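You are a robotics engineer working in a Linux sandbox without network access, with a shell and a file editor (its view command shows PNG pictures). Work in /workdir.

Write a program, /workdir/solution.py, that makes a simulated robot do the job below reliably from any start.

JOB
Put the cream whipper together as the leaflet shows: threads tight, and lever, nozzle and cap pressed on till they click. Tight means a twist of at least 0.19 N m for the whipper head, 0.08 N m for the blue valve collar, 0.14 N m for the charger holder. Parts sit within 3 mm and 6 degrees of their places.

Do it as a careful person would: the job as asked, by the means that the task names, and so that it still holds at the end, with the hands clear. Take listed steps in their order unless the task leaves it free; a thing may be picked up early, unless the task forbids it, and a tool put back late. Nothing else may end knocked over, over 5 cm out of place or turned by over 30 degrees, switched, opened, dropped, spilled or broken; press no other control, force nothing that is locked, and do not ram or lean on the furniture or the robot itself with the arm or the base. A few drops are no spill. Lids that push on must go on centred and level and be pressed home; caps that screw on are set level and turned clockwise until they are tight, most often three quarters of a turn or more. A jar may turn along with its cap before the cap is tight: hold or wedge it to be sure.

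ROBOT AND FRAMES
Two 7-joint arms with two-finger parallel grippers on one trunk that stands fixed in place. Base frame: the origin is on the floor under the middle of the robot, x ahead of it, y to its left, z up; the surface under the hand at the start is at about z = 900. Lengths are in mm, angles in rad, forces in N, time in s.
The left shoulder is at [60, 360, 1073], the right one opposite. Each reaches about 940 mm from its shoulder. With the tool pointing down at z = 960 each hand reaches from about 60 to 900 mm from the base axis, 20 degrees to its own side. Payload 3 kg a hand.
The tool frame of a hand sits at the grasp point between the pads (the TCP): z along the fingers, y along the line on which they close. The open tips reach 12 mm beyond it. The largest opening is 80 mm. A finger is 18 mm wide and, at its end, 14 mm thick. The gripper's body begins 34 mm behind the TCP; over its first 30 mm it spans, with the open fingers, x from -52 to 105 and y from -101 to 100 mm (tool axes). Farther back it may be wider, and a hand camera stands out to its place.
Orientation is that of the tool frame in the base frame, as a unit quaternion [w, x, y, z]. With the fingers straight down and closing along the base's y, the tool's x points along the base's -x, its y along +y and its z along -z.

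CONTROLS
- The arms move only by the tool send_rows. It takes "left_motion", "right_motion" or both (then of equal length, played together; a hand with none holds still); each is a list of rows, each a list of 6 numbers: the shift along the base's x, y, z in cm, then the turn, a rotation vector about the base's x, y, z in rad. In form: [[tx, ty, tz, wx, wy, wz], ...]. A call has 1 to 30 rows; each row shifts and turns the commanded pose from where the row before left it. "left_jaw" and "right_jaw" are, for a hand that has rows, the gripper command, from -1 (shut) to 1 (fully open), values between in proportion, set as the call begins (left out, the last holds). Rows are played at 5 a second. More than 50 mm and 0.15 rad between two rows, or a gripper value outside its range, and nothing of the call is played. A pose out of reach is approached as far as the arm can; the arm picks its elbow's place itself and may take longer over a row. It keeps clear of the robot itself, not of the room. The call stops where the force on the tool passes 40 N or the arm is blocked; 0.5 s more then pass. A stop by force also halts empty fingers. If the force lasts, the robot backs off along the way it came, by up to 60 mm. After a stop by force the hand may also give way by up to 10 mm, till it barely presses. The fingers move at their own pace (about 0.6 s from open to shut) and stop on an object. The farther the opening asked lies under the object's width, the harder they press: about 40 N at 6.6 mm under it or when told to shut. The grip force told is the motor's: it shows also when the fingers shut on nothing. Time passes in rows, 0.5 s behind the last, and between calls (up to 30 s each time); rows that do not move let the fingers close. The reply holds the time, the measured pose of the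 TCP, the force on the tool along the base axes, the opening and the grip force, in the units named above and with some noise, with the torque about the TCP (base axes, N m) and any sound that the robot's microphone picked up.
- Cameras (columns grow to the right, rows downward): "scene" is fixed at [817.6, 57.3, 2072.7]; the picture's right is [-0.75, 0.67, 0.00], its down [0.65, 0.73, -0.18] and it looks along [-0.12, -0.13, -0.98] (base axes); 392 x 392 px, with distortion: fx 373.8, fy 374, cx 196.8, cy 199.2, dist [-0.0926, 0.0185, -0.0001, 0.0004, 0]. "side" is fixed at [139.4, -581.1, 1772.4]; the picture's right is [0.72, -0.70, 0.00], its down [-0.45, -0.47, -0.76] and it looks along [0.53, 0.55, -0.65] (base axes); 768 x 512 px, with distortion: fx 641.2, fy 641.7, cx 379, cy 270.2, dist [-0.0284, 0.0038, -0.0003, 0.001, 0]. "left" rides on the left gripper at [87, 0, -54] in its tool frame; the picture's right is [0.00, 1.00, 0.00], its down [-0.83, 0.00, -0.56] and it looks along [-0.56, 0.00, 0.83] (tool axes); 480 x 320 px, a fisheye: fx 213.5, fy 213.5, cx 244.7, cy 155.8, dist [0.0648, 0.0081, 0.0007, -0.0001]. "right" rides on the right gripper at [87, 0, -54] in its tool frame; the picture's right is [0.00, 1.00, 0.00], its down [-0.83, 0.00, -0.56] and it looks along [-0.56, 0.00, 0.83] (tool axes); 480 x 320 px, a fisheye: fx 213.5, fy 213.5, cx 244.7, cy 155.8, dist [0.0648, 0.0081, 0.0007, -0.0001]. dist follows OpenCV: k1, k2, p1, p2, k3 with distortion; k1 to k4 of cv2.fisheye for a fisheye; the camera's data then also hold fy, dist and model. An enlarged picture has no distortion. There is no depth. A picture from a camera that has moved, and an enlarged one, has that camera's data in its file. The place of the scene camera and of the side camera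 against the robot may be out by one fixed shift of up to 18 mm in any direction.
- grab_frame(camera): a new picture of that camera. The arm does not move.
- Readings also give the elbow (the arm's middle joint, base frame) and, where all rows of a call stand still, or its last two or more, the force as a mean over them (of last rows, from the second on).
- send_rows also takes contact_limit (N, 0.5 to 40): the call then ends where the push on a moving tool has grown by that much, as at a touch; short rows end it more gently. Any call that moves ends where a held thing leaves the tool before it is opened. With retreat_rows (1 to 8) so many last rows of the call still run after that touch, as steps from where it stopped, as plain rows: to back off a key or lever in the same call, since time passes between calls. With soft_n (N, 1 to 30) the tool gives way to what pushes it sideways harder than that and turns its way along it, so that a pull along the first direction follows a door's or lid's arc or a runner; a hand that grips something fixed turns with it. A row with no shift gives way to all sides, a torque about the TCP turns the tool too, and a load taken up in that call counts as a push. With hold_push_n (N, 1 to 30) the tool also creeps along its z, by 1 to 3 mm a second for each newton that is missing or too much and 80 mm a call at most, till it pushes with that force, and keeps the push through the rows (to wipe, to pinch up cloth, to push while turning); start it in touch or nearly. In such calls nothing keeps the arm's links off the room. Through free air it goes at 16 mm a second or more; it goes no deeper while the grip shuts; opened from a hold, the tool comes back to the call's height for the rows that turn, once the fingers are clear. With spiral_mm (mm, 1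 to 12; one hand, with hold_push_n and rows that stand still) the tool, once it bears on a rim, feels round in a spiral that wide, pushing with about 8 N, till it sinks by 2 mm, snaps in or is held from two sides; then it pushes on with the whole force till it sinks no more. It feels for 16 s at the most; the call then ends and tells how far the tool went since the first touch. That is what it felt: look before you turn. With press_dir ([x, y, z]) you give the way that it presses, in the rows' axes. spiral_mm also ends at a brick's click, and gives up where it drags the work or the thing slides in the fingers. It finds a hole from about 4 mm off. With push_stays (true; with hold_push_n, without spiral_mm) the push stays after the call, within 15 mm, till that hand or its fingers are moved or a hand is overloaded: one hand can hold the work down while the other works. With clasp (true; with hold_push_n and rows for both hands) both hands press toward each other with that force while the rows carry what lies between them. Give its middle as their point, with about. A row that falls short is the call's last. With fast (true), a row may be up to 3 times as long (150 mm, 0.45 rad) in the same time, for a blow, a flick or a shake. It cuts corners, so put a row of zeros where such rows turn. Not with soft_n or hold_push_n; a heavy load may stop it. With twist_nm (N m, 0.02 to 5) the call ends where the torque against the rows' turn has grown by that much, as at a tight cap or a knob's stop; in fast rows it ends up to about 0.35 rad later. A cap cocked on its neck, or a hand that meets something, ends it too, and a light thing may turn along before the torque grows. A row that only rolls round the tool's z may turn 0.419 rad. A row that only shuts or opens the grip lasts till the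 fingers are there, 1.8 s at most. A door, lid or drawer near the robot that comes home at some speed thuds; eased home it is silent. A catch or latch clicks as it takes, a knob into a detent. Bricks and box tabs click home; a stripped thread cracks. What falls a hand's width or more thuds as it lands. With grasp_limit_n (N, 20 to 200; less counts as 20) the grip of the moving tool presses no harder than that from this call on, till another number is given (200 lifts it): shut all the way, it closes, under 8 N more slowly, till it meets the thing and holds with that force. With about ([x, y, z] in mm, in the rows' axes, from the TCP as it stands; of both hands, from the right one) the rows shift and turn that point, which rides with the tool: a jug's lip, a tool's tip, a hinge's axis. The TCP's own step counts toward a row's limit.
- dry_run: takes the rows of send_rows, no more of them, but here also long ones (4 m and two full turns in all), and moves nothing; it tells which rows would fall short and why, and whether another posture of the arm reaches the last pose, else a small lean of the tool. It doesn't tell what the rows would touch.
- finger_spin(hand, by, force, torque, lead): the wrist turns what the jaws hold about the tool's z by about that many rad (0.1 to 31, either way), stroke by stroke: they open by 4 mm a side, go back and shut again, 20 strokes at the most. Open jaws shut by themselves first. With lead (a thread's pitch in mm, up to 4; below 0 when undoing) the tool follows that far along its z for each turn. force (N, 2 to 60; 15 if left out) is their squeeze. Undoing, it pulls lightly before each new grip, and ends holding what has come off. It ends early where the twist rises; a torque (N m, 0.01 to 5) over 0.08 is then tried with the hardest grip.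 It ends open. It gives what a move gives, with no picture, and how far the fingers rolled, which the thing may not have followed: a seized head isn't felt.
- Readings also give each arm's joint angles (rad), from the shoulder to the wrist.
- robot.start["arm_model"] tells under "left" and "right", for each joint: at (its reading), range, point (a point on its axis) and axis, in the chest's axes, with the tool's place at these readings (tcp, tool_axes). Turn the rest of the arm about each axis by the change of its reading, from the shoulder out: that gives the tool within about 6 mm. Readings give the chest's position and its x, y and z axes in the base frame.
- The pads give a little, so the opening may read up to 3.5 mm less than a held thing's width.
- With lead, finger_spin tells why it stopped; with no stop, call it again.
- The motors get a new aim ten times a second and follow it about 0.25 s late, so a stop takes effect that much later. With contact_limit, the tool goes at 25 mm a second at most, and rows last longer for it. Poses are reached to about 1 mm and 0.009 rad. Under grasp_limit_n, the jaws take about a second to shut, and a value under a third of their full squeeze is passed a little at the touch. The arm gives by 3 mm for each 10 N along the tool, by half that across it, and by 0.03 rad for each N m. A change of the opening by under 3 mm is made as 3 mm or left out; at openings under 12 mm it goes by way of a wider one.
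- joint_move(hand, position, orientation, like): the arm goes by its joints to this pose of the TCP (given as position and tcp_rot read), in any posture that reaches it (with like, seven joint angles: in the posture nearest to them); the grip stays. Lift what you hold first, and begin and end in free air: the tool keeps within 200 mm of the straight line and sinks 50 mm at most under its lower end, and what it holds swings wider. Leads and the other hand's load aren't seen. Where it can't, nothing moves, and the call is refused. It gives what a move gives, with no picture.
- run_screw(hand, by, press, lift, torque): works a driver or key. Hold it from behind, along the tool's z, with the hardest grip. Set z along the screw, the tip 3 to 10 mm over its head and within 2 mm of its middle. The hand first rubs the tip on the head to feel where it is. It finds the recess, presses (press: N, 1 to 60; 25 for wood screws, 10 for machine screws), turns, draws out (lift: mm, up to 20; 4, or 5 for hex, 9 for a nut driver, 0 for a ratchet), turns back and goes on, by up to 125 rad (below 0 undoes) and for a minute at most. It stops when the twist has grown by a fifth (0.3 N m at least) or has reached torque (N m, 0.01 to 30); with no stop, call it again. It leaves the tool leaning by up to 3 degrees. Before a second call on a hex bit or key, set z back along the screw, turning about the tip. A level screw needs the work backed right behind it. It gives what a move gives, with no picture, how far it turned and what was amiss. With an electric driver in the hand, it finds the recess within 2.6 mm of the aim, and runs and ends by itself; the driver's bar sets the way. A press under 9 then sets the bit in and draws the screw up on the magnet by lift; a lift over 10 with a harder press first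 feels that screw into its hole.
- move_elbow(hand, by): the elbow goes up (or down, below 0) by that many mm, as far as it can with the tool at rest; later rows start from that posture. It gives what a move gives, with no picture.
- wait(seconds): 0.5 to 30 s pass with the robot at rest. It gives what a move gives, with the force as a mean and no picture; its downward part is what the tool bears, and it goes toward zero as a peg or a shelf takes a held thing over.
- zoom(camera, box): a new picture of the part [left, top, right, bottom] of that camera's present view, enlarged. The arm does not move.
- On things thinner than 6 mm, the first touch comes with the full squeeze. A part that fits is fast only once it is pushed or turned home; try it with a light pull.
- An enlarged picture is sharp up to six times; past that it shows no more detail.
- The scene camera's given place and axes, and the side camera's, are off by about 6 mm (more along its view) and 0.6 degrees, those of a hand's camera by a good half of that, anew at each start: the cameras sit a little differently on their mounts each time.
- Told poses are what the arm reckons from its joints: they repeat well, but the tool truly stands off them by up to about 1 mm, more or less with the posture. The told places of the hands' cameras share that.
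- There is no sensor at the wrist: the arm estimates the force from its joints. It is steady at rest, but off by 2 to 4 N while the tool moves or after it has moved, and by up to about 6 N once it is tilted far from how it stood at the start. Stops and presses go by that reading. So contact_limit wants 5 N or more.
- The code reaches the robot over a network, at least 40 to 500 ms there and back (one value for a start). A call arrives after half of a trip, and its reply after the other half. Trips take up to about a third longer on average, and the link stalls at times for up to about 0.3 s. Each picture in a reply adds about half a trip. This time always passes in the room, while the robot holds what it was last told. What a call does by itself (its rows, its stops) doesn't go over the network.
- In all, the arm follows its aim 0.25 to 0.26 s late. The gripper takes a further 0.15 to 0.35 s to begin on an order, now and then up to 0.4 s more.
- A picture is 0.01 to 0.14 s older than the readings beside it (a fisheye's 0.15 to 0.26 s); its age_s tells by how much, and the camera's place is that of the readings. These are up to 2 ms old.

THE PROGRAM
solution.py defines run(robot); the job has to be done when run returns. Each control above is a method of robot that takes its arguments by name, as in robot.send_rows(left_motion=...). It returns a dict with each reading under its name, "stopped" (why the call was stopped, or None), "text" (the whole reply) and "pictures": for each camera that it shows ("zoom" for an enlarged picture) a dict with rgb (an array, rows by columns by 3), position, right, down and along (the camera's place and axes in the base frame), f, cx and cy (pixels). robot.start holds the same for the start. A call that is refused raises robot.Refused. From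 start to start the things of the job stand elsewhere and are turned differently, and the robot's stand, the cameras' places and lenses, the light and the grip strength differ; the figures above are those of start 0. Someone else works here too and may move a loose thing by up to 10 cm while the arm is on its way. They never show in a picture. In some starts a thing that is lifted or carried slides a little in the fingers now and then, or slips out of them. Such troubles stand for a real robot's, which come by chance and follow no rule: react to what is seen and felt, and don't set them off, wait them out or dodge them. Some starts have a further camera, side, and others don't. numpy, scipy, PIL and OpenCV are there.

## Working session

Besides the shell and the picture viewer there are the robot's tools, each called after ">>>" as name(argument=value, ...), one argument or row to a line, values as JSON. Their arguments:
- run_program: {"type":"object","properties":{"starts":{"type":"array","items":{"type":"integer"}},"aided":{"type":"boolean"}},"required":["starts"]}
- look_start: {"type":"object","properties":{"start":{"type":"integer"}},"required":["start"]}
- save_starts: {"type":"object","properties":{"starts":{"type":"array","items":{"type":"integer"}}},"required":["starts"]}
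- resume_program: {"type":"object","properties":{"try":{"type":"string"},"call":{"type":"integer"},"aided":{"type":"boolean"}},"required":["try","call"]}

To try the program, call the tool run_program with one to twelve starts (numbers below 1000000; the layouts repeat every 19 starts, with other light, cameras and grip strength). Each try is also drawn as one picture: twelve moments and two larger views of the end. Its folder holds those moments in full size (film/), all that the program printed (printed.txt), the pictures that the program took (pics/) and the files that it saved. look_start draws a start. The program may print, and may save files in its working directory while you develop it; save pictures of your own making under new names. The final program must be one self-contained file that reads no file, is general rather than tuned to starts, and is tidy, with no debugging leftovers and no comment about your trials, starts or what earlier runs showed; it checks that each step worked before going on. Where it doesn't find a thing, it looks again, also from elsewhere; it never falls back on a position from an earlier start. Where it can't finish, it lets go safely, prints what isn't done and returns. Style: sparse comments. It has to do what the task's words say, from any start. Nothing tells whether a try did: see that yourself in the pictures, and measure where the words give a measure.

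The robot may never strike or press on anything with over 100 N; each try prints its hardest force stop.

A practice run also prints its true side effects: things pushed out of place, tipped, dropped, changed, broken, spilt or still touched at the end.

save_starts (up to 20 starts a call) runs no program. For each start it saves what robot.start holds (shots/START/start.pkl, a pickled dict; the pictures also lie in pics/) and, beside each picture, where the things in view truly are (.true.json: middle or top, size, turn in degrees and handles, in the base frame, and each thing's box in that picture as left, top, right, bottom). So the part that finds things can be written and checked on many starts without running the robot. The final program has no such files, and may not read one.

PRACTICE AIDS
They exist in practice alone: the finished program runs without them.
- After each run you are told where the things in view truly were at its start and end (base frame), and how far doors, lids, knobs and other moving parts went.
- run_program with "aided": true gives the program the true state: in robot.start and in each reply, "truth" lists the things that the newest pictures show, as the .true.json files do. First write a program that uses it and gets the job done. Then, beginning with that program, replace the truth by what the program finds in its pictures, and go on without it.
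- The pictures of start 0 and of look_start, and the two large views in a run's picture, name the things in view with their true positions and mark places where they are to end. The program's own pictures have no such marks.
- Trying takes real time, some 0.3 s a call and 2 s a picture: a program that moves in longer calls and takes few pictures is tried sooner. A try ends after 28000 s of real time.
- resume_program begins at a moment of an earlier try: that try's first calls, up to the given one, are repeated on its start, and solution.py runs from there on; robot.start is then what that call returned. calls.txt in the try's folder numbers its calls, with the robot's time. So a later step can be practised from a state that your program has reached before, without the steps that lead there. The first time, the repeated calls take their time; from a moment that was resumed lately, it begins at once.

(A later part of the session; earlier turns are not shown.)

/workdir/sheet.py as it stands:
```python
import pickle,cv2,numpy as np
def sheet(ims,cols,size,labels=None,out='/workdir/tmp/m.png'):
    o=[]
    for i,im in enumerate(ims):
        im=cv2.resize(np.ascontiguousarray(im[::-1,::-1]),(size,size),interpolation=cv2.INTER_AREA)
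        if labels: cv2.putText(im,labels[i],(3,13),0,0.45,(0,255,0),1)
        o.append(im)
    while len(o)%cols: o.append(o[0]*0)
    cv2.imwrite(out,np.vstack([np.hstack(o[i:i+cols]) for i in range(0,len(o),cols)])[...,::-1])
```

```bash
cd /workdir && ls && wc -l src/*.py
```

```text
base0.py
dev.py
exp2.py
exp3.py
exp4.py
exp_base.py
exp_head.py
kin.py
lg.sh
mont.py
pics
refit.py
runs
shapefit.py
sheet.py
shots
solution.py
src
start0
tmp
  127 src/a_geom.py
  353 src/b_vision.py
  480 total
```

```bash
cd /workdir && cat src/a_geom.py && cat src/b_vision.py
```

```text
"""Puts the cream whipper together: one hand holds the bottle while the other fits the parts."""
from collections import namedtuple
from dataclasses import dataclass

import cv2
import numpy as np
from scipy.spatial import ConvexHull
from scipy.spatial.transform import Rotation

COUNTER = 900.0
BOARD = COUNTER + 64.0
UP = np.array([0.0, 0.0, 1.0])


# Poses are 4 x 4 matrices in mm; angles are in degrees unless they go to the robot.

def frame(position=(0, 0, 0), axes=np.eye(3)):
    pose = np.eye(4)
    pose[:3, :3], pose[:3, 3] = axes, position
    return pose


def shift(x=0.0, y=0.0, z=0.0):
    return frame((x, y, z))


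def twist(step):
    return frame(step[:3], cv2.Rodrigues(np.array(step[3:], float))[0])


def turn(x=0.0, y=0.0, z=0.0):
    return twist(np.radians([0, 0, 0, x, y, z]))


def inverse(pose):
    return frame(-pose[:3, 3] @ pose[:3, :3], pose[:3, :3].T)


def apply(pose, points):
    return np.asarray(points) @ pose[:3, :3].T + pose[:3, 3]


def moved_to(pose, position):
    return frame(position, pose[:3, :3])


def step_between(start, end):
    spin = Rotation.from_matrix(end[:3, :3] @ start[:3, :3].T).as_rotvec()
    return np.r_[end[:3, 3] - start[:3, 3], spin]


def stepped(pose, step):
    return frame(pose[:3, 3] + step[:3], twist(step)[:3, :3] @ pose[:3, :3])


def norm(vector):
    return np.linalg.norm(vector, axis=-1)


def unit(vector):
    return vector / np.maximum(norm(vector), 1e-9)[..., None]


def bearing(vector):
    return np.degrees(np.arctan2(vector[1], vector[0]))


def wrap(angle):
    return (angle + 180) % 360 - 180


def tilt(pose):
    return np.degrees(np.arccos(np.clip(pose[2, 2], -1, 1)))


def upright(pose):
    return shift(*pose[:3, 3]) @ turn(z=bearing(pose[:3, 0]))


DOWN = turn(y=180)
LEVEL = frame(axes=[[0, 0, 1], [0, -1, 0], [1, 0, 0]])


class Piece:
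    """A convex piece of a thing; rims are further edges on its top, as (radius, centre)."""

    def __init__(self, colour, corners, rims=()):
        self.colour, self.corners, self.rims = colour, np.array(corners, float), rims
        self.planes = np.unique(ConvexHull(self.corners).equations.round(4), axis=0)


def circle(radius, centre, count=40):
    angles = np.linspace(0, 2 * np.pi, count, endpoint=False)
    return np.c_[np.cos(angles), np.sin(angles), 0 * angles] * radius + centre


def lathe(colour, *profile, at=(0, 0), rims=()):
    corners = np.vstack([circle(r, (*at, z)) for r, z in profile])
    return Piece(colour, corners, [(r, (*at, profile[-1][1])) for r in rims])


def block(xs, ys, zs):
    return np.array([(x, y, z) for x in xs for y in ys for z in zs], float)


VALVE_BOSS, CHARGER_BOSS, PIN = (0, 15.7), (0, -15.2), (-19.7, 0)
SHAPES = {
    'bottle': [lathe('steel', (30.3, 0), (30.3, 107.5), (28.3, 115.5), (23.2, 122.4)),
               lathe('steel', (22.1, 122.4), (22.1, 137.7), rims=(22, 18.2))],
    'gasket': [lathe('red', (16.3, 0), (16.3, 8)), lathe('red', (21.5, 8), (21.5, 11))],
    'head': [lathe('black', (29.2, 0), (29.2, 23.5), (25.6, 26.8)),
             lathe('steel', (9.05, 26.8), (9.05, 37), at=VALVE_BOSS, rims=(6.6,)),
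             lathe('steel', (9.6, 26.8), (9.6, 37), at=CHARGER_BOSS, rims=(7.25,)),
             lathe('steel', (3, 26.8), (3, 35), (2.2, 36.8), at=PIN)],
    'valve': [lathe('brass', (4.25, 0), (5.15, 11.5)), lathe('brass', (6, 11.5), (6, 23.5), (5, 25.6))],
    'collar': [lathe('blue', (12.5, 0), (12.5, 25.5), (10.1, 27.5)),
               lathe('blue', (5.6, 27.5), (5.6, 36.4), (4.5, 38.2))],
    'lever': [lathe('blue', (6.5, 0), (6.5, 12.2), (5.6, 15.9)),
              Piece('blue', np.vstack([block([x], [-y, y], [0, 8.2])
                                       for x, y in ((-4, 4.5), (-40, 7), (-43.8, 4))]))],
    'charger': [lathe('steel', (4.3, 0), (4.3, 11.1)),
                lathe('steel', (4.3, 11.1), (7.45, 15.4), (9, 21.3), (9, 58), (7.4, 62.9), (3.1, 65.6))],
    'holder': [lathe('black', (13, 0), (13.45, 65), (12.2, 70.2), (7.6, 72.3))],
    'nozzle': [lathe('white', (9.6, 0), (9.6, 12), (9, 24), (5.5, 44.1))],
    'cap': [lathe('red', (9.55, 0), (9.55, 12.6), (6, 16))],
}
CUPS = {'valve': [lathe('wood', (10, 0), (10, 8.5))], 'charger': [lathe('wood', (12, 0), (12, 11.5))]}


# Seeing: the outlines of the known shapes are fitted to the edges in the hand cameras' pictures.

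MOUNT = frame((87, 0, -54), np.transpose([[0, 1, 0], [-0.8276, 0, -0.5613], [-0.5613, 0, 0.8276]]))
CONTRAST = {'red': (0, 1, 0.3), 'blue': (0, -0.9, 0.9), 'brass': (0, 0.3, -1), 'black': (-1, 0, 0)}
WOOD = (4.8, 0.2, -0.33)
AREAS = {'bottle': 6000, 'gasket': 1000, 'head': 2600, 'valve': 150, 'collar': 800, 'lever': 600,
         'charger': 400, 'holder': 1500, 'nozzle': 500, 'cap': 330}
KEYED = ('head', 'lever')
GOOD, SURE = 0.45, 0.65
Match = namedtuple('Match', 'points normals edges scale quality')


def tones(rgb):
    """Brightness, red over green and blue over green, all as logarithms."""
    logs = np.log(cv2.GaussianBlur(rgb.astype(np.float32), (0, 0), 0.8) + 8)
    return np.dstack([logs.mean(2), logs[..., 0] - logs[..., 1], logs[..., 2] - logs[..., 1]])


def sample(image, pixels):
    pixels = np.ascontiguousarray(pixels, np.float32)
    return cv2.remap(image, pixels, None, cv2.INTER_LINEAR, borderMode=cv2.BORDER_REPLICATE)


def camera_axes(picture):
    return np.c_[picture['right'], picture['down'], picture['along']]


class Camera:
    """A hand camera; the error of its mount is learnt from several views of one thing."""

    def __init__(self, picture):
        self.lens = picture
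        self.error = np.zeros(6)
        self.weight = np.diag(1 / np.array([3, 3, 6, 0.007, 0.007, 0.007]) ** 2)
        self.calibrated = False

    def pixels(self, points):
        angle = np.arctan2(norm(points[..., :2]), points[..., 2])
        radius = angle * np.polyval([*self.lens['dist'][::-1], 1], angle ** 2) * self.lens['f']
        return unit(points[..., :2]) * radius[..., None] + (self.lens['cx'], self.lens['cy'])


@dataclass
class Body:
    """A shape at a pose; slack is how far it may be off along and about the given axes."""
    pieces: list
    pose: np.ndarray
    slack: tuple = (3, 3, 0, 0, 0, 0)
    axes: np.ndarray = None
    quality: float = 0.0

    def __post_init__(self):
        if self.axes is None:
            self.axes = shift(*self.pose[:3, 3])
        self.sigma = np.maximum(self.slack, 0.01) * np.repeat([1, np.pi / 180], 3)
        self.guess, self.offset = self.pose, np.zeros(6)

    def displace(self, offset):
        self.offset = offset
        self.pose = self.axes @ twist(offset) @ inverse(self.axes) @ self.guess


def blocked(eye, points, piece, pose):
    """Which of the points have the piece between them and the eye."""
    back = inverse(pose)
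    eye = apply(back, eye)
    rate = (apply(back, points) - eye) @ piece.planes[:, :3].T + 1e-12
    crossing = -(piece.planes[:, :3] @ eye + piece.planes[:, 3]) / rate
    return np.where(rate < 0, crossing, 0).max(1) < np.where(rate > 0, crossing, 1).min(1).clip(max=1)


def spread_along(loop, pixels, spacing):
    """Evenly spaced points on a closed line, with its outward normals in the picture."""
    sides = np.roll(pixels, -1, 0) - pixels
    ends = np.r_[0, np.cumsum(norm(sides))]
    marks = np.arange(0, ends[-1] - 1e-3, max(spacing, ends[-1] / 400))
    side = np.searchsorted(ends, marks, 'right') - 1
    share = (marks - ends[side]) / norm(sides)[side]
    normals = unit(sides[side][:, ::-1] * (1, -1))
    normals *= np.sign(np.sum(normals * (pixels[side] - pixels.mean(0))))
    return loop[side] + (np.roll(loop, -1, 0) - loop)[side] * share[:, None], normals


class View:
    """An enlarged picture; screens are bodies that may hide what is looked for."""

    def __init__(self, picture, camera, tcp):
        self.camera, self.f = camera, picture['f']
        self.centre = np.array([picture['cx'], picture['cy']])
        self.tones = tones(picture['rgb'])
        self.size = np.array(self.tones.shape[1::-1])
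        self.tool = frame(tcp, camera_axes(picture) @ MOUNT[:3, :3].T)
        self.screens = []

    @property
    def pose(self):
        return self.tool @ MOUNT @ twist(self.camera.error)

    def pixels(self, points):
        local = apply(inverse(self.pose), points)
        return local[..., :2] / np.maximum(local[..., 2:], 5) * self.f + self.centre

    def point(self, pixel, height):
        ray = (pixel - self.centre) / self.f @ self.pose[:3, :2].T + self.pose[:3, 2]
        return self.pose[:3, 3] + ray * (height - self.pose[2, 3]) / np.minimum(ray[..., 2:], -1e-3)

    def scale(self, point):
        return self.f / max(apply(inverse(self.pose), point)[2], 30)

    def outline(self, body, others=()):
        """The body's visible outline: points, normals in the picture and expected contrasts."""
        eye, found = self.pose[:3, 3], []
        for piece in body.pieces:
            corners = apply(body.pose, piece.corners)
            hull = cv2.convexHull(self.pixels(corners).astype(np.float32), returnPoints=False)
            loops = [corners[hull.ravel()]]
            if apply(inverse(body.pose), eye)[2] > piece.corners[:, 2].max() + 20:
                loops += [apply(body.pose, circle(*rim)) for rim in piece.rims]
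            for loop in loops:
                spacing = np.clip(self.scale(loop.mean(0)), 2, 5)
                points, normals = spread_along(loop, self.pixels(loop), spacing)
                pixels = self.pixels(points)
                keep = ((pixels > 6) & (pixels < self.size - 7)).all(1)
                beside = points + 0.4 * normals @ self.pose[:3, :2].T
                for owner in (body, *others, *self.screens):
                    for screen in owner.pieces:
                        if screen is not piece:
                            alike = screen.colour == piece.colour and piece.colour in CONTRAST
                            ends = beside + unit(beside - eye) * (200 if alike else -1)
                            keep &= ~blocked(eye, ends, screen, owner.pose)
                contrast = np.tile(CONTRAST.get(piece.colour, (0, 0, 0)), (len(points), 1))
                found.append(np.c_[points, normals, contrast][keep])
        return np.split(np.vstack(found), [3, 5], axis=1)


def edge_strength(image, pixels, normals, contrast, reach):
    change = sample(image, pixels - reach * normals) - sample(image, pixels + reach * normals)
    plain = np.sqrt(change ** 2 @ np.float32([1, 4, 4]))
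    return np.maximum(np.einsum('ijk,jk->ij', change, contrast), plain * np.where(contrast.any(1), 0.3, 1))


def fair_shares(normals):
    """Weights that give the top, bottom and sides of an outline a like say."""
    quarter = np.round(bearing(normals.T) / 90).astype(int) % 4
    shares = 1 / (np.bincount(quarter)[quarter] + 0.04 * len(normals))
    return shares / shares.sum()


def align(view, body, others=()):
    """Searches the body's slack for the pose at which its outline stands out best."""
    points, normals, contrast = view.outline(body, others)
    if len(points) < 12:
        return
    chosen = np.searchsorted(np.cumsum(fair_shares(normals)), np.linspace(0, 0.999, 100))
    points, normals, contrast = points[chosen], normals[chosen], contrast[chosen]
    scale = view.scale(points.mean(0))
    local = apply(inverse(body.axes), points)
    dice = np.random.default_rng(0)
    best = np.zeros((1, 6))
    for count, width, reach in ((1200, 1.3, 1.6), (700, 0.3, 0.9), (400, 0.08, 0.5)):
        trials = np.vstack([best, best[np.arange(count) % len(best)] + dice.normal(0, width, (count, 6))])
        offsets = trials * body.sigma
        moved = local @ Rotation.from_rotvec(-offsets[:, 3:]).as_matrix() + offsets[:, None, :3]
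        image = cv2.GaussianBlur(view.tones, (0, 0), 0.5 * reach * scale)
        pixels = view.pixels(apply(body.axes, moved))
        strength = edge_strength(image, pixels, normals, contrast, max(1, reach * scale))
        score = np.tanh(strength / 0.6).mean(1) - 0.002 * (trials ** 2) @ (np.array(body.slack) > 0)
        best = trials[np.argsort(-score)[:12]]
    body.displace(best[0] * body.sigma)


def match_edges(view, body, others, reach):
    """Pairs outline points, in the body's frame, with the strongest edge within reach (mm)."""
    points, normals, contrast = view.outline(body, others)
    if len(points) < 12:
        return Match(points[:0], normals[:0], normals[:0], 1.0, 0.0)
    scale = max(view.scale(points.mean(0)), 4)
    steps = np.linspace(-reach, reach, 33)
    pixels = view.pixels(points) + scale * steps[:, None, None] * normals
    strength = edge_strength(view.tones, pixels, normals, contrast, 1.2)
    peak = strength.argmax(0)
    good = (abs(steps[peak]) < reach) & (strength.max(0) > 0.07)
    edges = pixels[peak, np.arange(len(peak))]
    return Match(apply(inverse(body.pose), points[good]), normals[good], edges[good], scale,
                 fair_shares(normals) @ (good & (abs(steps[peak]) < 0.3)))


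def fit(views, body, others=(), calibrate=False):
    """Refines the body's pose, and with calibrate also the camera's mount, by least squares."""
    camera = views[0].camera
    before = camera.error
    prior = np.zeros((12, 12))
    prior[:6, :6] = np.diag(body.sigma ** -2)
    prior[6:, 6:] = camera.weight * (1 if calibrate else 1e9)
    matches = []
    for view in views:
        body.displace(np.zeros(6))
        align(view, body, others)
        matches.append(match_edges(view, body, others, 0.9))
    for tolerances, reach in (((20, 1, 0.3), 0.8), ((0.2, 0.2), 0.5), ((0.15, 0.15), 1.0)):
        for tolerance in tolerances:
            system, pull = prior.copy(), prior @ np.r_[body.offset, camera.error - before]
            for view, match in zip(views, matches):
                slopes, misses = linearise(view, body, match)
                weights = 3 / (1 + (misses / tolerance) ** 2)
                system += slopes.T @ (slopes * weights[:, None])
                pull += slopes.T @ (misses * weights)
            change = np.linalg.solve(system, pull)
            body.displace(body.offset - change[:6])
            camera.error = camera.error - change[6:]
        matches = [match_edges(view, body, others, reach) for view in views]
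    body.quality = min(match.quality for match in matches)
    if calibrate and body.quality > GOOD:
        camera.weight = np.linalg.inv(np.linalg.inv(system)[6:, 6:])
        camera.calibrated = True
    else:
        camera.error = before
    return body


def linearise(view, body, match):
    """The edges' misses (mm) and their slopes against the body's offset and the camera's error."""
    world = apply(body.pose, match.points)
    local = apply(inverse(view.pose), world)
    misses = ((view.pixels(world) - match.edges) * match.normals).sum(1) / match.scale
    depth = -(match.normals * local[:, :2]).sum(1) / local[:, 2]
    slope = np.c_[match.normals, depth] * view.f / local[:, 2:] / match.scale
    push = slope @ view.pose[:3, :3].T @ body.axes[:3, :3]
    lever = apply(inverse(body.axes), world) - body.offset[:3]
    return np.c_[push, np.cross(lever, push), -slope, -np.cross(local, slope)], misses


def finger_pieces(opening):
    """The two fingers in the tool frame, a little larger than they are."""
    pieces = []
    for side in (-1, 1):
        pad, knuckle = (side * (opening / 2 + np.array(ys)) for ys in ((-0.3, 15), (12, 30)))
        pieces.append(Piece('finger', block((-10, 10), pad, (-10, 13))))
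        pieces.append(Piece('finger', np.r_[block((-11, 11), pad + (side * 8, 0), [0]),
                                            block((-12, 12), knuckle, [-34])]))
    return pieces


def bounds(name, pose=np.eye(4)):
    corners = apply(pose, np.vstack([piece.corners for piece in SHAPES[name]]))
    return corners.min(0), corners.max(0)


def middle(name, pose):
    return np.mean(bounds(name, pose), axis=0)


def best_of(bodies):
    return max(bodies, key=lambda body: body.quality)


def resting_poses(name, overturned):
    """The ways in which a part may stand, or lie, as (orientation, slack of its three angles)."""
    around = [turn(z=yaw) for yaw in range(0, 360, 45)]
    if not overturned:
        return [(pose, (0, 0, 15)) for pose in around] if name in KEYED else [(np.eye(4), (0, 0, 0))]
    rolls = (90, 180, 270) if name == 'lever' else (90, 30) if name in CUPS else (90,)
    poses = [pose @ turn(x=roll) for roll in rolls for pose in around]
    poses += [pose @ turn(x=180) for pose in around[:8 if name == 'head' else 1]]
    return [(pose, (15, 15, 15) if tilt(pose) < 45 else (4, 4, 15)) for pose in poses]


def recognise(views, name, pixel, floor, others=()):
    """The pose of a part that shows at a pixel of the first view and rests at the given height."""
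    bodies = []
    for overturned in (False, True):
        for pose, angles in resting_poses(name, overturned):
            low, high = bounds(name, pose)
            mirrors = name in ('bottle', 'charger') and not overturned
            seen = np.r_[(low + high)[:2] / 2, low[2] + (high - low)[2] * (0.8 if mirrors else 0.55)]
            pose = moved_to(pose, views[0].point(pixel, floor + seen[2] - low[2]) - seen)
            slack = np.array([7, 7, 1 if overturned else 0, *angles])
            cup = [Body(CUPS[name], pose)] if name in CUPS and not overturned else []
            body = fit(views, Body(SHAPES[name], pose, slack), [*others, *cup])
            if body.quality > 0.3:
                cup = [Body(CUPS[name], body.pose) for _ in cup]
                body = fit(views, Body(SHAPES[name], body.pose, slack / 3), [*others, *cup])
            body.quality -= 0.08 * overturned
            bodies.append(body)
        if best_of(bodies).quality > SURE or name == 'bottle':
            break
    return best_of(bodies)


def patches(view, name, board, floor=BOARD):
    """Pixels at the middles of patches that have the part's colour and about its size."""
    rows, columns = np.mgrid[:view.size[1], :view.size[0]]
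    ground = view.point(np.dstack([columns, rows]), BOARD)
    on_board = board.margin(ground) > 5
    light, red, blue = np.moveaxis(cv2.GaussianBlur(view.tones, (0, 0), 0.8), 2, 0)
    wood = np.median(view.tones[on_board & (red - blue > 0.25)], axis=0) if on_board.any() else WOOD
    grey = (red - blue < wood[1] - wood[2] - 0.22) & (red - blue > -0.35)
    black = (light < wood[0] - 0.7) & (red - blue < wood[1] - wood[2] - 0.1) & (red - blue > -0.35)
    mask = {'red': red - wood[1] > 0.45,
            'blue': red - blue < -0.35,
            'brass': (blue < wood[2] - 0.3) & (red - wood[1] < 0.4),
            'black': black,
            'white': grey & ~black,
            'steel': grey}[SHAPES[name][0].colour]
    mask &= ~on_board if floor < BOARD else on_board
    count, _, stats, middles = cv2.connectedComponentsWithStats(mask.astype(np.uint8))
    found = []
    for index in range(1, count):
        area = stats[index, cv2.CC_STAT_AREA] / view.scale(view.point(middles[index], floor + 20)) ** 2
        found.append((abs(np.log(area / AREAS[name])), index, area))
    return [(middles[index], area) for misfit, index, area in sorted(found)[:5] if misfit < 1.6]


class Board:
    """The wooden board, as the largest wood-coloured rectangle in the hand cameras' pictures."""

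    def __init__(self, pictures):
        xs, ys = np.mgrid[200:1200:4, -900:900:4]
        ground = np.dstack([xs, ys, 0 * xs + BOARD])
        wood = np.zeros(xs.shape, bool)
        for picture in pictures:
            local = (ground - picture['position']) @ camera_axes(picture)
            pixels = Camera(picture).pixels(local)
            light, red, blue = np.moveaxis(sample(tones(picture['rgb']), pixels), 2, 0)
            inside = ((pixels > 0) & (pixels < picture['rgb'].shape[1::-1])).all(2)
            wood |= inside & (light > 4.3) & (red - blue > 0.3) & (red < 0.45) & (blue < -0.17)
        wood = cv2.morphologyEx(wood.astype(np.uint8), cv2.MORPH_OPEN, np.ones((9, 9)))
        blobs = cv2.findContours(wood, cv2.RETR_EXTERNAL, cv2.CHAIN_APPROX_NONE)[0]
        rim = max(blobs, key=cv2.contourArea, default=np.zeros((1, 1, 2), int))[:, 0]
        centre, size, angle = cv2.minAreaRect(ground[rim[:, 1], rim[:, 0], :2].astype(np.float32))
        if abs(wrap(2 * angle)) > 90:
            size, angle = size[::-1], angle - 90
        self.pose = shift(*centre, BOARD) @ turn(z=wrap(2 * angle) / 2)
        self.half = np.array(size) / 2

    def margin(self, points):
        """How far inside the board's edge the points lie, seen from above."""
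        return (self.half - abs(apply(inverse(self.pose), points)[..., :2])).min(-1)


def pose_in_hand(view, name, held, others=()):
    """Where a held part is in the tool frame: as it was, unless a slid pose fits clearly better."""
    def tried(change, slack):
        return fit([view], Body(SHAPES[name], view.tool @ change @ held, slack, view.tool), others)

    same = tried(np.eye(4), (0.3, 0.3, 0.3, 0.2, 0.3, 0.5))
    slid = best_of([tried(turn(y=lean) @ shift(z=drop), (0.7, 0.3, 3, 0.2, 3, 1))
                    for drop in (2, 8, 14, 21) for lean in (-6, 0, 6)])
    if slid.quality > max(same.quality + 0.12, 0.45):
        return inverse(view.tool) @ slid.pose, slid.quality
    return held, same.quality
```

```bash
cd /workdir && cat base0.py && cat kin.py && cat exp_head.py | head -150
```

```text
import numpy as np, pickle
from scipy.spatial.transform import Rotation as Rot
np.set_printoptions(precision=3,suppress=True,linewidth=200)
def q2R(q): return Rot.from_quat([q[1],q[2],q[3],q[0]]).as_matrix()
def Rz(d): return Rot.from_euler('z',d,degrees=True).as_matrix()
def Ry(d): return Rot.from_euler('y',d,degrees=True).as_matrix()
def Rx(d): return Rot.from_euler('x',d,degrees=True).as_matrix()
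class B:
    def __init__(s,robot):
        s.r=robot; s.last=robot.start; s.log=[]
    def pose(s,h): return np.array(s.last[h+'_position']), q2R(s.last[h+'_tcp_rot'])
    def go(s,h,p,R,step=40,**k):
        p0,R0=s.pose(h); d=np.array(p)-p0; w=Rot.from_matrix(R@R0.T).as_rotvec()
        n=int(max(1,np.ceil(np.linalg.norm(d)/step),np.ceil(np.linalg.norm(w)/0.14)))
        s.last=s.r.send_rows(**{h+'_motion':[list(d/n/10)+list(w/n)]*n+[[0]*6]},**k)
        if s.last['stopped']: print('STOP',s.last['stopped'])
        return s.last
    def zoom(s,h,box,tag):
        z=s.r.zoom(camera=h,box=[float(v) for v in box])['pictures']['zoom']
        s.log.append(dict(tag=tag,hand=h,pic=z,p=s.last.get(h+'_position'),q=s.last.get(h+'_tcp_rot'),j=s.last.get(h+'_joint angles'),o=s.last.get(h+'_opening'),box=box))
    def save(s): pickle.dump(s.log,open('log.pkl','wb'))
DOWN=np.array([[-1,0,0],[0,1,0],[0,0,-1.]])
CAM=np.array([87,0,-54.]); ALONG=np.array([-0.5613,0,0.8276])
from base0 import *
class Kin:
    def __init__(s,start,h):
        m=start['arm_model'][h]; s.at=np.array(m['at']); s.rng=np.array(m['range']); o=np.array(start['chest position'])
        s.pt=np.array(m['point'])+o; s.ax=np.array(m['axis']); s.tcp=np.array(m['tcp'])+o; s.R=np.array(m['tool_axes']).T
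    def fk(s,q):
        R=np.eye(3); t=np.zeros(3); P=[];A=[]
        for i in range(7):
            P.append(R@s.pt[i]+t); A.append(R@s.ax[i])
            Q=Rot.from_rotvec(s.ax[i]*(q[i]-s.at[i])).as_matrix(); t=t+R@(s.pt[i]-Q@s.pt[i]); R=R@Q
        return R@s.tcp+t,R@s.R,np.array(P),np.array(A)
    def ik(s,p,R,q):
        q=np.array(q,float)
        for it in range(120):
            p0,R0,P,A=s.fk(q); e=np.r_[(p-p0)/300,Rot.from_matrix(R@R0.T).as_rotvec()]
            J=np.vstack([np.cross(A,p0-P).T/300,A.T]); Ji=J.T@np.linalg.inv(J@J.T+1e-3*np.eye(6))
            u=(q-s.rng.mean(1))/(np.ptp(s.rng,axis=1)/2)
            d=Ji@e-(0.3 if it<100 else 0)*(np.eye(7)-Ji@J)@(u**5); q=np.clip(q+d*min(1,0.3/abs(d).max()),s.rng[:,0],s.rng[:,1])
        return q,np.linalg.norm(e)
SIDE=np.array([[0,0,1],[0,-1,0],[1,0,0.]])
if __name__=='__main__':
    st=pickle.load(open('shots/0/start.pkl','rb')); np.set_printoptions(precision=2)
    for h in('right','left'):
        k=Kin(st,h)
        for b in((660,40),(660,-160),(710,-160)):
          for psi in (-15,0,15):
            R=Rz(psi if h=='right' else -psi)@SIDE
            for q5 in(-2,):
                q,e=k.ik(np.array([*b,1012]),R,[0.3,0.5,0.2,1.9,q5,1.0,0.5])
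                P=k.fk(q)[2]; print(h,b,psi,q,round(e,3),'elbow',P[3].round(),'wrist',P[4].round())
def show(b,h,tag=''):
    r=b.last
    extra=[l for l in r['text'].split('\n') if not any(l.startswith(k) for k in ('clock','left_','right_','chest','left joints','right joints'))]
    R=b.pose(h)[1]
    print(tag,r['clock'],r[h+'_position'],'yaw %.1f'%np.degrees(np.arctan2(-R[0,1],R[1,1])),'F',r[h+'_force'],'T',r[h+'_ft_torque'],'o',r[h+'_opening'],r[h+'_finger_force'],extra)
def tr(robot,*names,cam='side'):
    r=robot.grab_frame(camera=cam)
    for t in r['truth']:
        if any(t['name'].endswith(n) for n in names): print('   TRUE',t['name'],t['centre'],t['yaw'],t['tilt'],t['foot_top_z'])
def rows(b,h,rs,**k):
    b.last=b.r.send_rows(**{h+'_motion':[[float(v) for v in r] for r in rs]},**k); return b.last
def jaw(b,h,w,**k): return rows(b,h,[[0]*6],**{h+'_jaw':w/40-1},**k)
def sidezoom(robot,P,half=64,cam='side'):
    c=robot.start['pictures'][cam]; d=np.array(P)-c['position']; z=d@c['along']
    u=d@c['right']/z*c['f']+c['cx']; v=d@c['down']/z*c['f']+c['cy']
    r=robot.zoom(camera=cam,box=[u-half,v-half*2/3,u+half,v+half*2/3]); return r
def trz(robot,P,*names,half=70):
    r=sidezoom(robot,P,half)
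    for t in r['truth']:
        if any(t['name'].endswith(n) for n in names): print('   TRUE',t['name'],t['centre'],t['yaw'],t['tilt'],t['foot_top_z'])
```

```bash
cd /workdir && cat exp4.py && cat dev.py && cat tmp/a.py
```

```text
def seat(c,h,n,want,dz,f):
    dz=c.pose(h)[0][2]-c.P(n)[2]
    for k in range(3):
        m=int(min(30,(c.cmd[h][0][2]-dz-want+8)//2)); c.send(h,[[0,0,-2,0,0,0]]*m,contact_limit=7); c.show(h,'touch',n)
        if c.last['stopped']: break
    if c.pose(h)[0][2]-dz>want+2.5:
        c.send(h,[[0]*6]*3,hold_push_n=10,spiral_mm=3); c.show(h,'spiral',n,'bottle')
    if f>20 and 'snap' not in c.last['text']:
        c.send(h,[[0,0,-1.5,0,0,0]]*16,contact_limit=f); c.show(h,'press',n,'bottle')
def after(c,h,n,w,z,B,yaws):
    c.send(h,[[0]*6],w=w); c.show(h,'open',n); c.cmd[h]=c.pose(h); c.go(h,[*c.cmd[h][0][:2],z],c.cmd[h][1],step=20); c.cmd[h]=c.pose(h)
    for y in yaws:
        c.go(h,[*B,z],D(y),w=70); shot(c,h,[*B,z-55],55,'after',n)
    c.show(h,'after',n,'head','bottle')
def screw3(c,h,n,w,a0,a1,need,lead,kill):
    y=c.yaw0; under=3.; extra=None; total=0
    for i in range(22):
        a=np.radians(a1-y)
        if extra is not None: a=-0.5
        m=int(np.ceil(abs(a)/0.4)); total+=a
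        c.send(h,[[0]*6]+[[0,0,lead*a/m/6.28,0,0,a/m]]*m,w=w-under); t1=c.last[h+'_ft_torque'][2]; c.show(h,'turn',n,'head','bottle'); ff=c.last[h+'_finger_force']; cr='crack' in c.last['text']
        if extra is not None: c.last=c.r.wait(seconds=0.5)
        t2=c.last[h+'_ft_torque'][2]
        c.send(h,[[0]*6],w=w+7); t0=c.last[h+'_ft_torque'][2]
        say('TW',n,'turns %.2f'%(-total/6.283),'F',ff,'twist %.2f %.2f'%(t0-t1,t0-t2),'z',c.P(n)[2],'yaw',c.T(n)['yaw'],c.T('bottle')['yaw'],'CRACK' if cr else '')
        if extra is None and -total/6.283>(2.6 if n=='head' else 3.15): extra=0
        elif extra is not None:
            extra+=1; under+=1.3
        a2=np.radians(a0-y)-a; m=int(np.ceil(abs(a2)/0.4)); y=a0
        if extra==(5 if kill else 2) or cr: break
        c.send(h,[[0,0,-lead*a/m/6.28,0,0,a2/m]]*m)
    c.cmd[h]=c.pose(h)
def job(c,v):
    h='left'; B=c.P('bottle')[:2]
    pick3(c,h,'gasket',15,43,shut=27,top=1125); hold(c,'right',B); B=B+[-75,15]
    c.go('right',c.cmd['right'][0]+[0,0,3],SIDE); c.go('right',[B[0]-2,B[1],1022],SIDE,step=20); c.go('right',[B[0]-2,B[1],1018.5],SIDE); c.show('right','slid','bottle')
    B=c.P('bottle')[:2]
    over3(c,h,'gasket',B,1120,0,15); touch(c,h,'gasket',30); after(c,h,'gasket',56,1155,B,(0,))
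    pick3(c,h,'head',21,58,top=1125); over3(c,h,'head',B,1120,0,21); seat(c,h,'head',1095,21,8)
    c.yaw0=0; screw3(c,h,'head',58.4,45,-45,0.19,3,v==4)
    after(c,h,'head',70,1170,B,(50,-50))
    V,th=spot(c,0,15.5)
    pick3(c,h,'valve',27,12); over3(c,h,'valve',V,1140,0,27); seat(c,h,'valve',1112,27,8); after(c,h,'valve',24,1175,B,(0,))
    pick3(c,h,'collar',26,25,top=1155); over3(c,h,'collar',V,1152,0,26); seat(c,h,'collar',1118,26,8)
    c.yaw0=0; screw3(c,h,'collar',25,50,-170,0.08,1.5,v in(2,3))
    after(c,h,'collar',36,1185,B,(0,))
    c.go(h,[430,400,1250],DOWN)
    c.send('right',[[0]*6],w=80); c.go('right',c.cmd['right'][0]+[-70,0,0],SIDE,step=20); shot(c,'right',[*B,1030],100,'side','bottle'); c.go('right',[B[0]-150,B[1]-60,1150],SIDE)
    c.last=c.r.joint_move(hand='right',position=[480,-330,1220],orientation=[0,0,1,0],like=c.r.start['right_joint angles']); c.cmd['right']=(np.array([480,-330,1220.]),DOWN); c.show('right','swapped','bottle')
    hold(c,'left',c.P('bottle')[:2]); h='right'; B=c.P('bottle')[:2]
    V,th=spot(c,0,15.5); W,_=spot(c,0,-15.5); Q,_=spot(c,-17.7-6,0); th%=360; say('theta',th)
    pick3(c,h,'lever',14,13,off=13,top=1160); turnto(c,h,0,th); over3(c,h,'lever',Q,1140,th,14); seat(c,h,'lever',1115,14,30); after(c,h,'lever',20,1190,B,(th,90))
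    W,_=spot(c,0,-15.5); pick3(c,h,'charger',52,18,top=1160); over3(c,h,'charger',W,1145,th-90,52); seat(c,h,'charger',1112,52,8); after(c,h,'charger',30,1210,B,(0,))
    W,_=spot(c,0,-15.5); pick3(c,h,'holder',58,26.6,top=1190); over3(c,h,'holder',W,1190,90,58); seat(c,h,'holder',1118,58,8)
    c.yaw0=90; screw3(c,h,'holder',26.6,170,-50,0.14,1.5,v in(1,2,3))
    after(c,h,'holder',38,1215,B,(90,0))
    V,th=spot(c,0,15.5); th%=360; pick3(c,h,'nozzle',26,19,top=1195); over3(c,h,'nozzle',V,1165,th-90,26); seat(c,h,'nozzle',1144,26,30); after(c,h,'nozzle',30,1215,B,(0,))
    V,_=spot(c,0,15.5); pick3(c,h,'cap',14,19,top=1200); over3(c,h,'cap',V,1198,th-90,14); seat(c,h,'cap',1179,14,30); after(c,h,'cap',30,1220,B,(90,0))
import pickle,glob,sys,time,numpy as np,cv2
np.set_printoptions(precision=2,suppress=True,linewidth=200)
for f in sorted(glob.glob('/workdir/src/*.py')): exec(compile(open(f).read(),f,'exec'))
from sheet import sheet
def qpose(p,q): return frame(p,Rotation.from_quat([*q[1:],q[0]]).as_matrix())
def true_poses(truth):
    o={}
    for t in truth:
        n=t['name'].split()[-1]
        if n in SHAPES:
            T=shift(*t['centre'][:2],t['foot_top_z'][0])@turn(z=t['yaw']+90)
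            if n=='lever': T=T@shift(18.65)
            o[n]=T
    return o
MOUNT0=frame((87,0,-54),np.array([[0,1,0],[-0.8276,0,-0.5613],[-0.5613,0,0.8276]]).T)
def load(run): return pickle.load(open(f'/workdir/runs/{run}/log.pkl','rb'))
def runs(p): return [f.split('/')[-2] for f in sorted(glob.glob(f'/workdir/runs/{p}_*/log.pkl'))]
ST0=pickle.load(open('/workdir/shots/0/start.pkl','rb'))
def cams(): return {h:Camera(ST0['pictures'][h]) for h in('left','right')}
def mkview(e,C):
    v=View(e['pic'],C[e['hand']],np.array(e['p'])); v.rgb=e['pic']['rgb']; v.screens=[Body(finger_pieces(e['o']),v.tool)]; return v
def draw(v,*bodies):
    im=v.rgb.copy()
    for b in bodies:
        oth=[o for o in bodies if o is not b]
        p,n,c=v.outline(b,oth)
        for u in v.pixels(p): cv2.circle(im,tuple((u*16).astype(int).tolist()),14,(0,255,0),-1,cv2.LINE_AA,4)
    return im
def placed(n,T): return [Piece(p.colour,apply(T,p.corners)) for p in SHAPES[n]]
def calibrated(L):
    C=cams()
    for h,ns in(('left',('collar','gasket')),('right',('lever','holder','cap'))):
        for e in L:
            if e['hand']==h and e['n'] in ns and (e['tag']=='pre' or e['tag']=='after' and e['n']=='gasket' or e['tag']=='lifted' and e['n'] in('collar','lever','cap')):
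                T=true_poses(e['truth'])
                if e['n'] in T: fit([mkview(e,C)],Body(SHAPES[e['n']],T[e['n']],(1.5,1.5,0.3,0,0,0) if not C[h].calibrated else (.6,.6,.3,0,0,0)),calibrate=True)
    return C
SEATS=dict(valve=shift(*VALVE_BOSS,25),collar=shift(*VALVE_BOSS,26.5),lever=shift(*PIN,26.5),charger=shift(*CHARGER_BOSS,25),holder=shift(*CHARGER_BOSS,26.5),nozzle=shift(*VALVE_BOSS,54.5),cap=shift(*VALVE_BOSS,90))
GRIP=dict(gasket=15,head=21,valve=27,collar=26,lever=14,charger=52,holder=58,nozzle=26,cap=14)
from dev import *
import json,collections
o=[]
for s in range(19):
    st=pickle.load(open(f'shots/{s}/start.pkl','rb')); b=Board([st['pictures'][h] for h in('left','right')]); o.append([*((b.pose[:2,3]-[685,40]+25)%50-25),*b.half,bearing(b.pose[:,0])])
print(np.min(o,0),np.max(o,0))
A=collections.defaultdict(list)
for r in runs('010'):
    st=pickle.load(open(f'shots/{r[9:]}/start.pkl','rb')); B=Board([st['pictures'][h] for h in('left','right')]); L=load(r); C=cams(); t=time.process_time()
    for e in L[:2]:
        v=mkview(e,C)
        for n in SHAPES:
            for px,area in patches(v,n,B):
                b=recognise([v],n,px,BOARD); d=norm(middle(n,b.pose)[:2]-e['all'][n][:2])
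                if d<25: A[n].append((area,d,b.quality,tilt(b.pose)))
                elif b.quality>0.4: print(r[9:],n,'false q%.2f t%d a%d'%(b.quality,tilt(b.pose),area),min(e['all'],key=lambda k:norm(e['all'][k][:2]-b.pose[:2,3])),end='; ')
    print('%.1fs'%(time.process_time()-t))
for n,v in A.items(): v=np.array(v); print(n,len(v),v.min(0),v.max(0))
```

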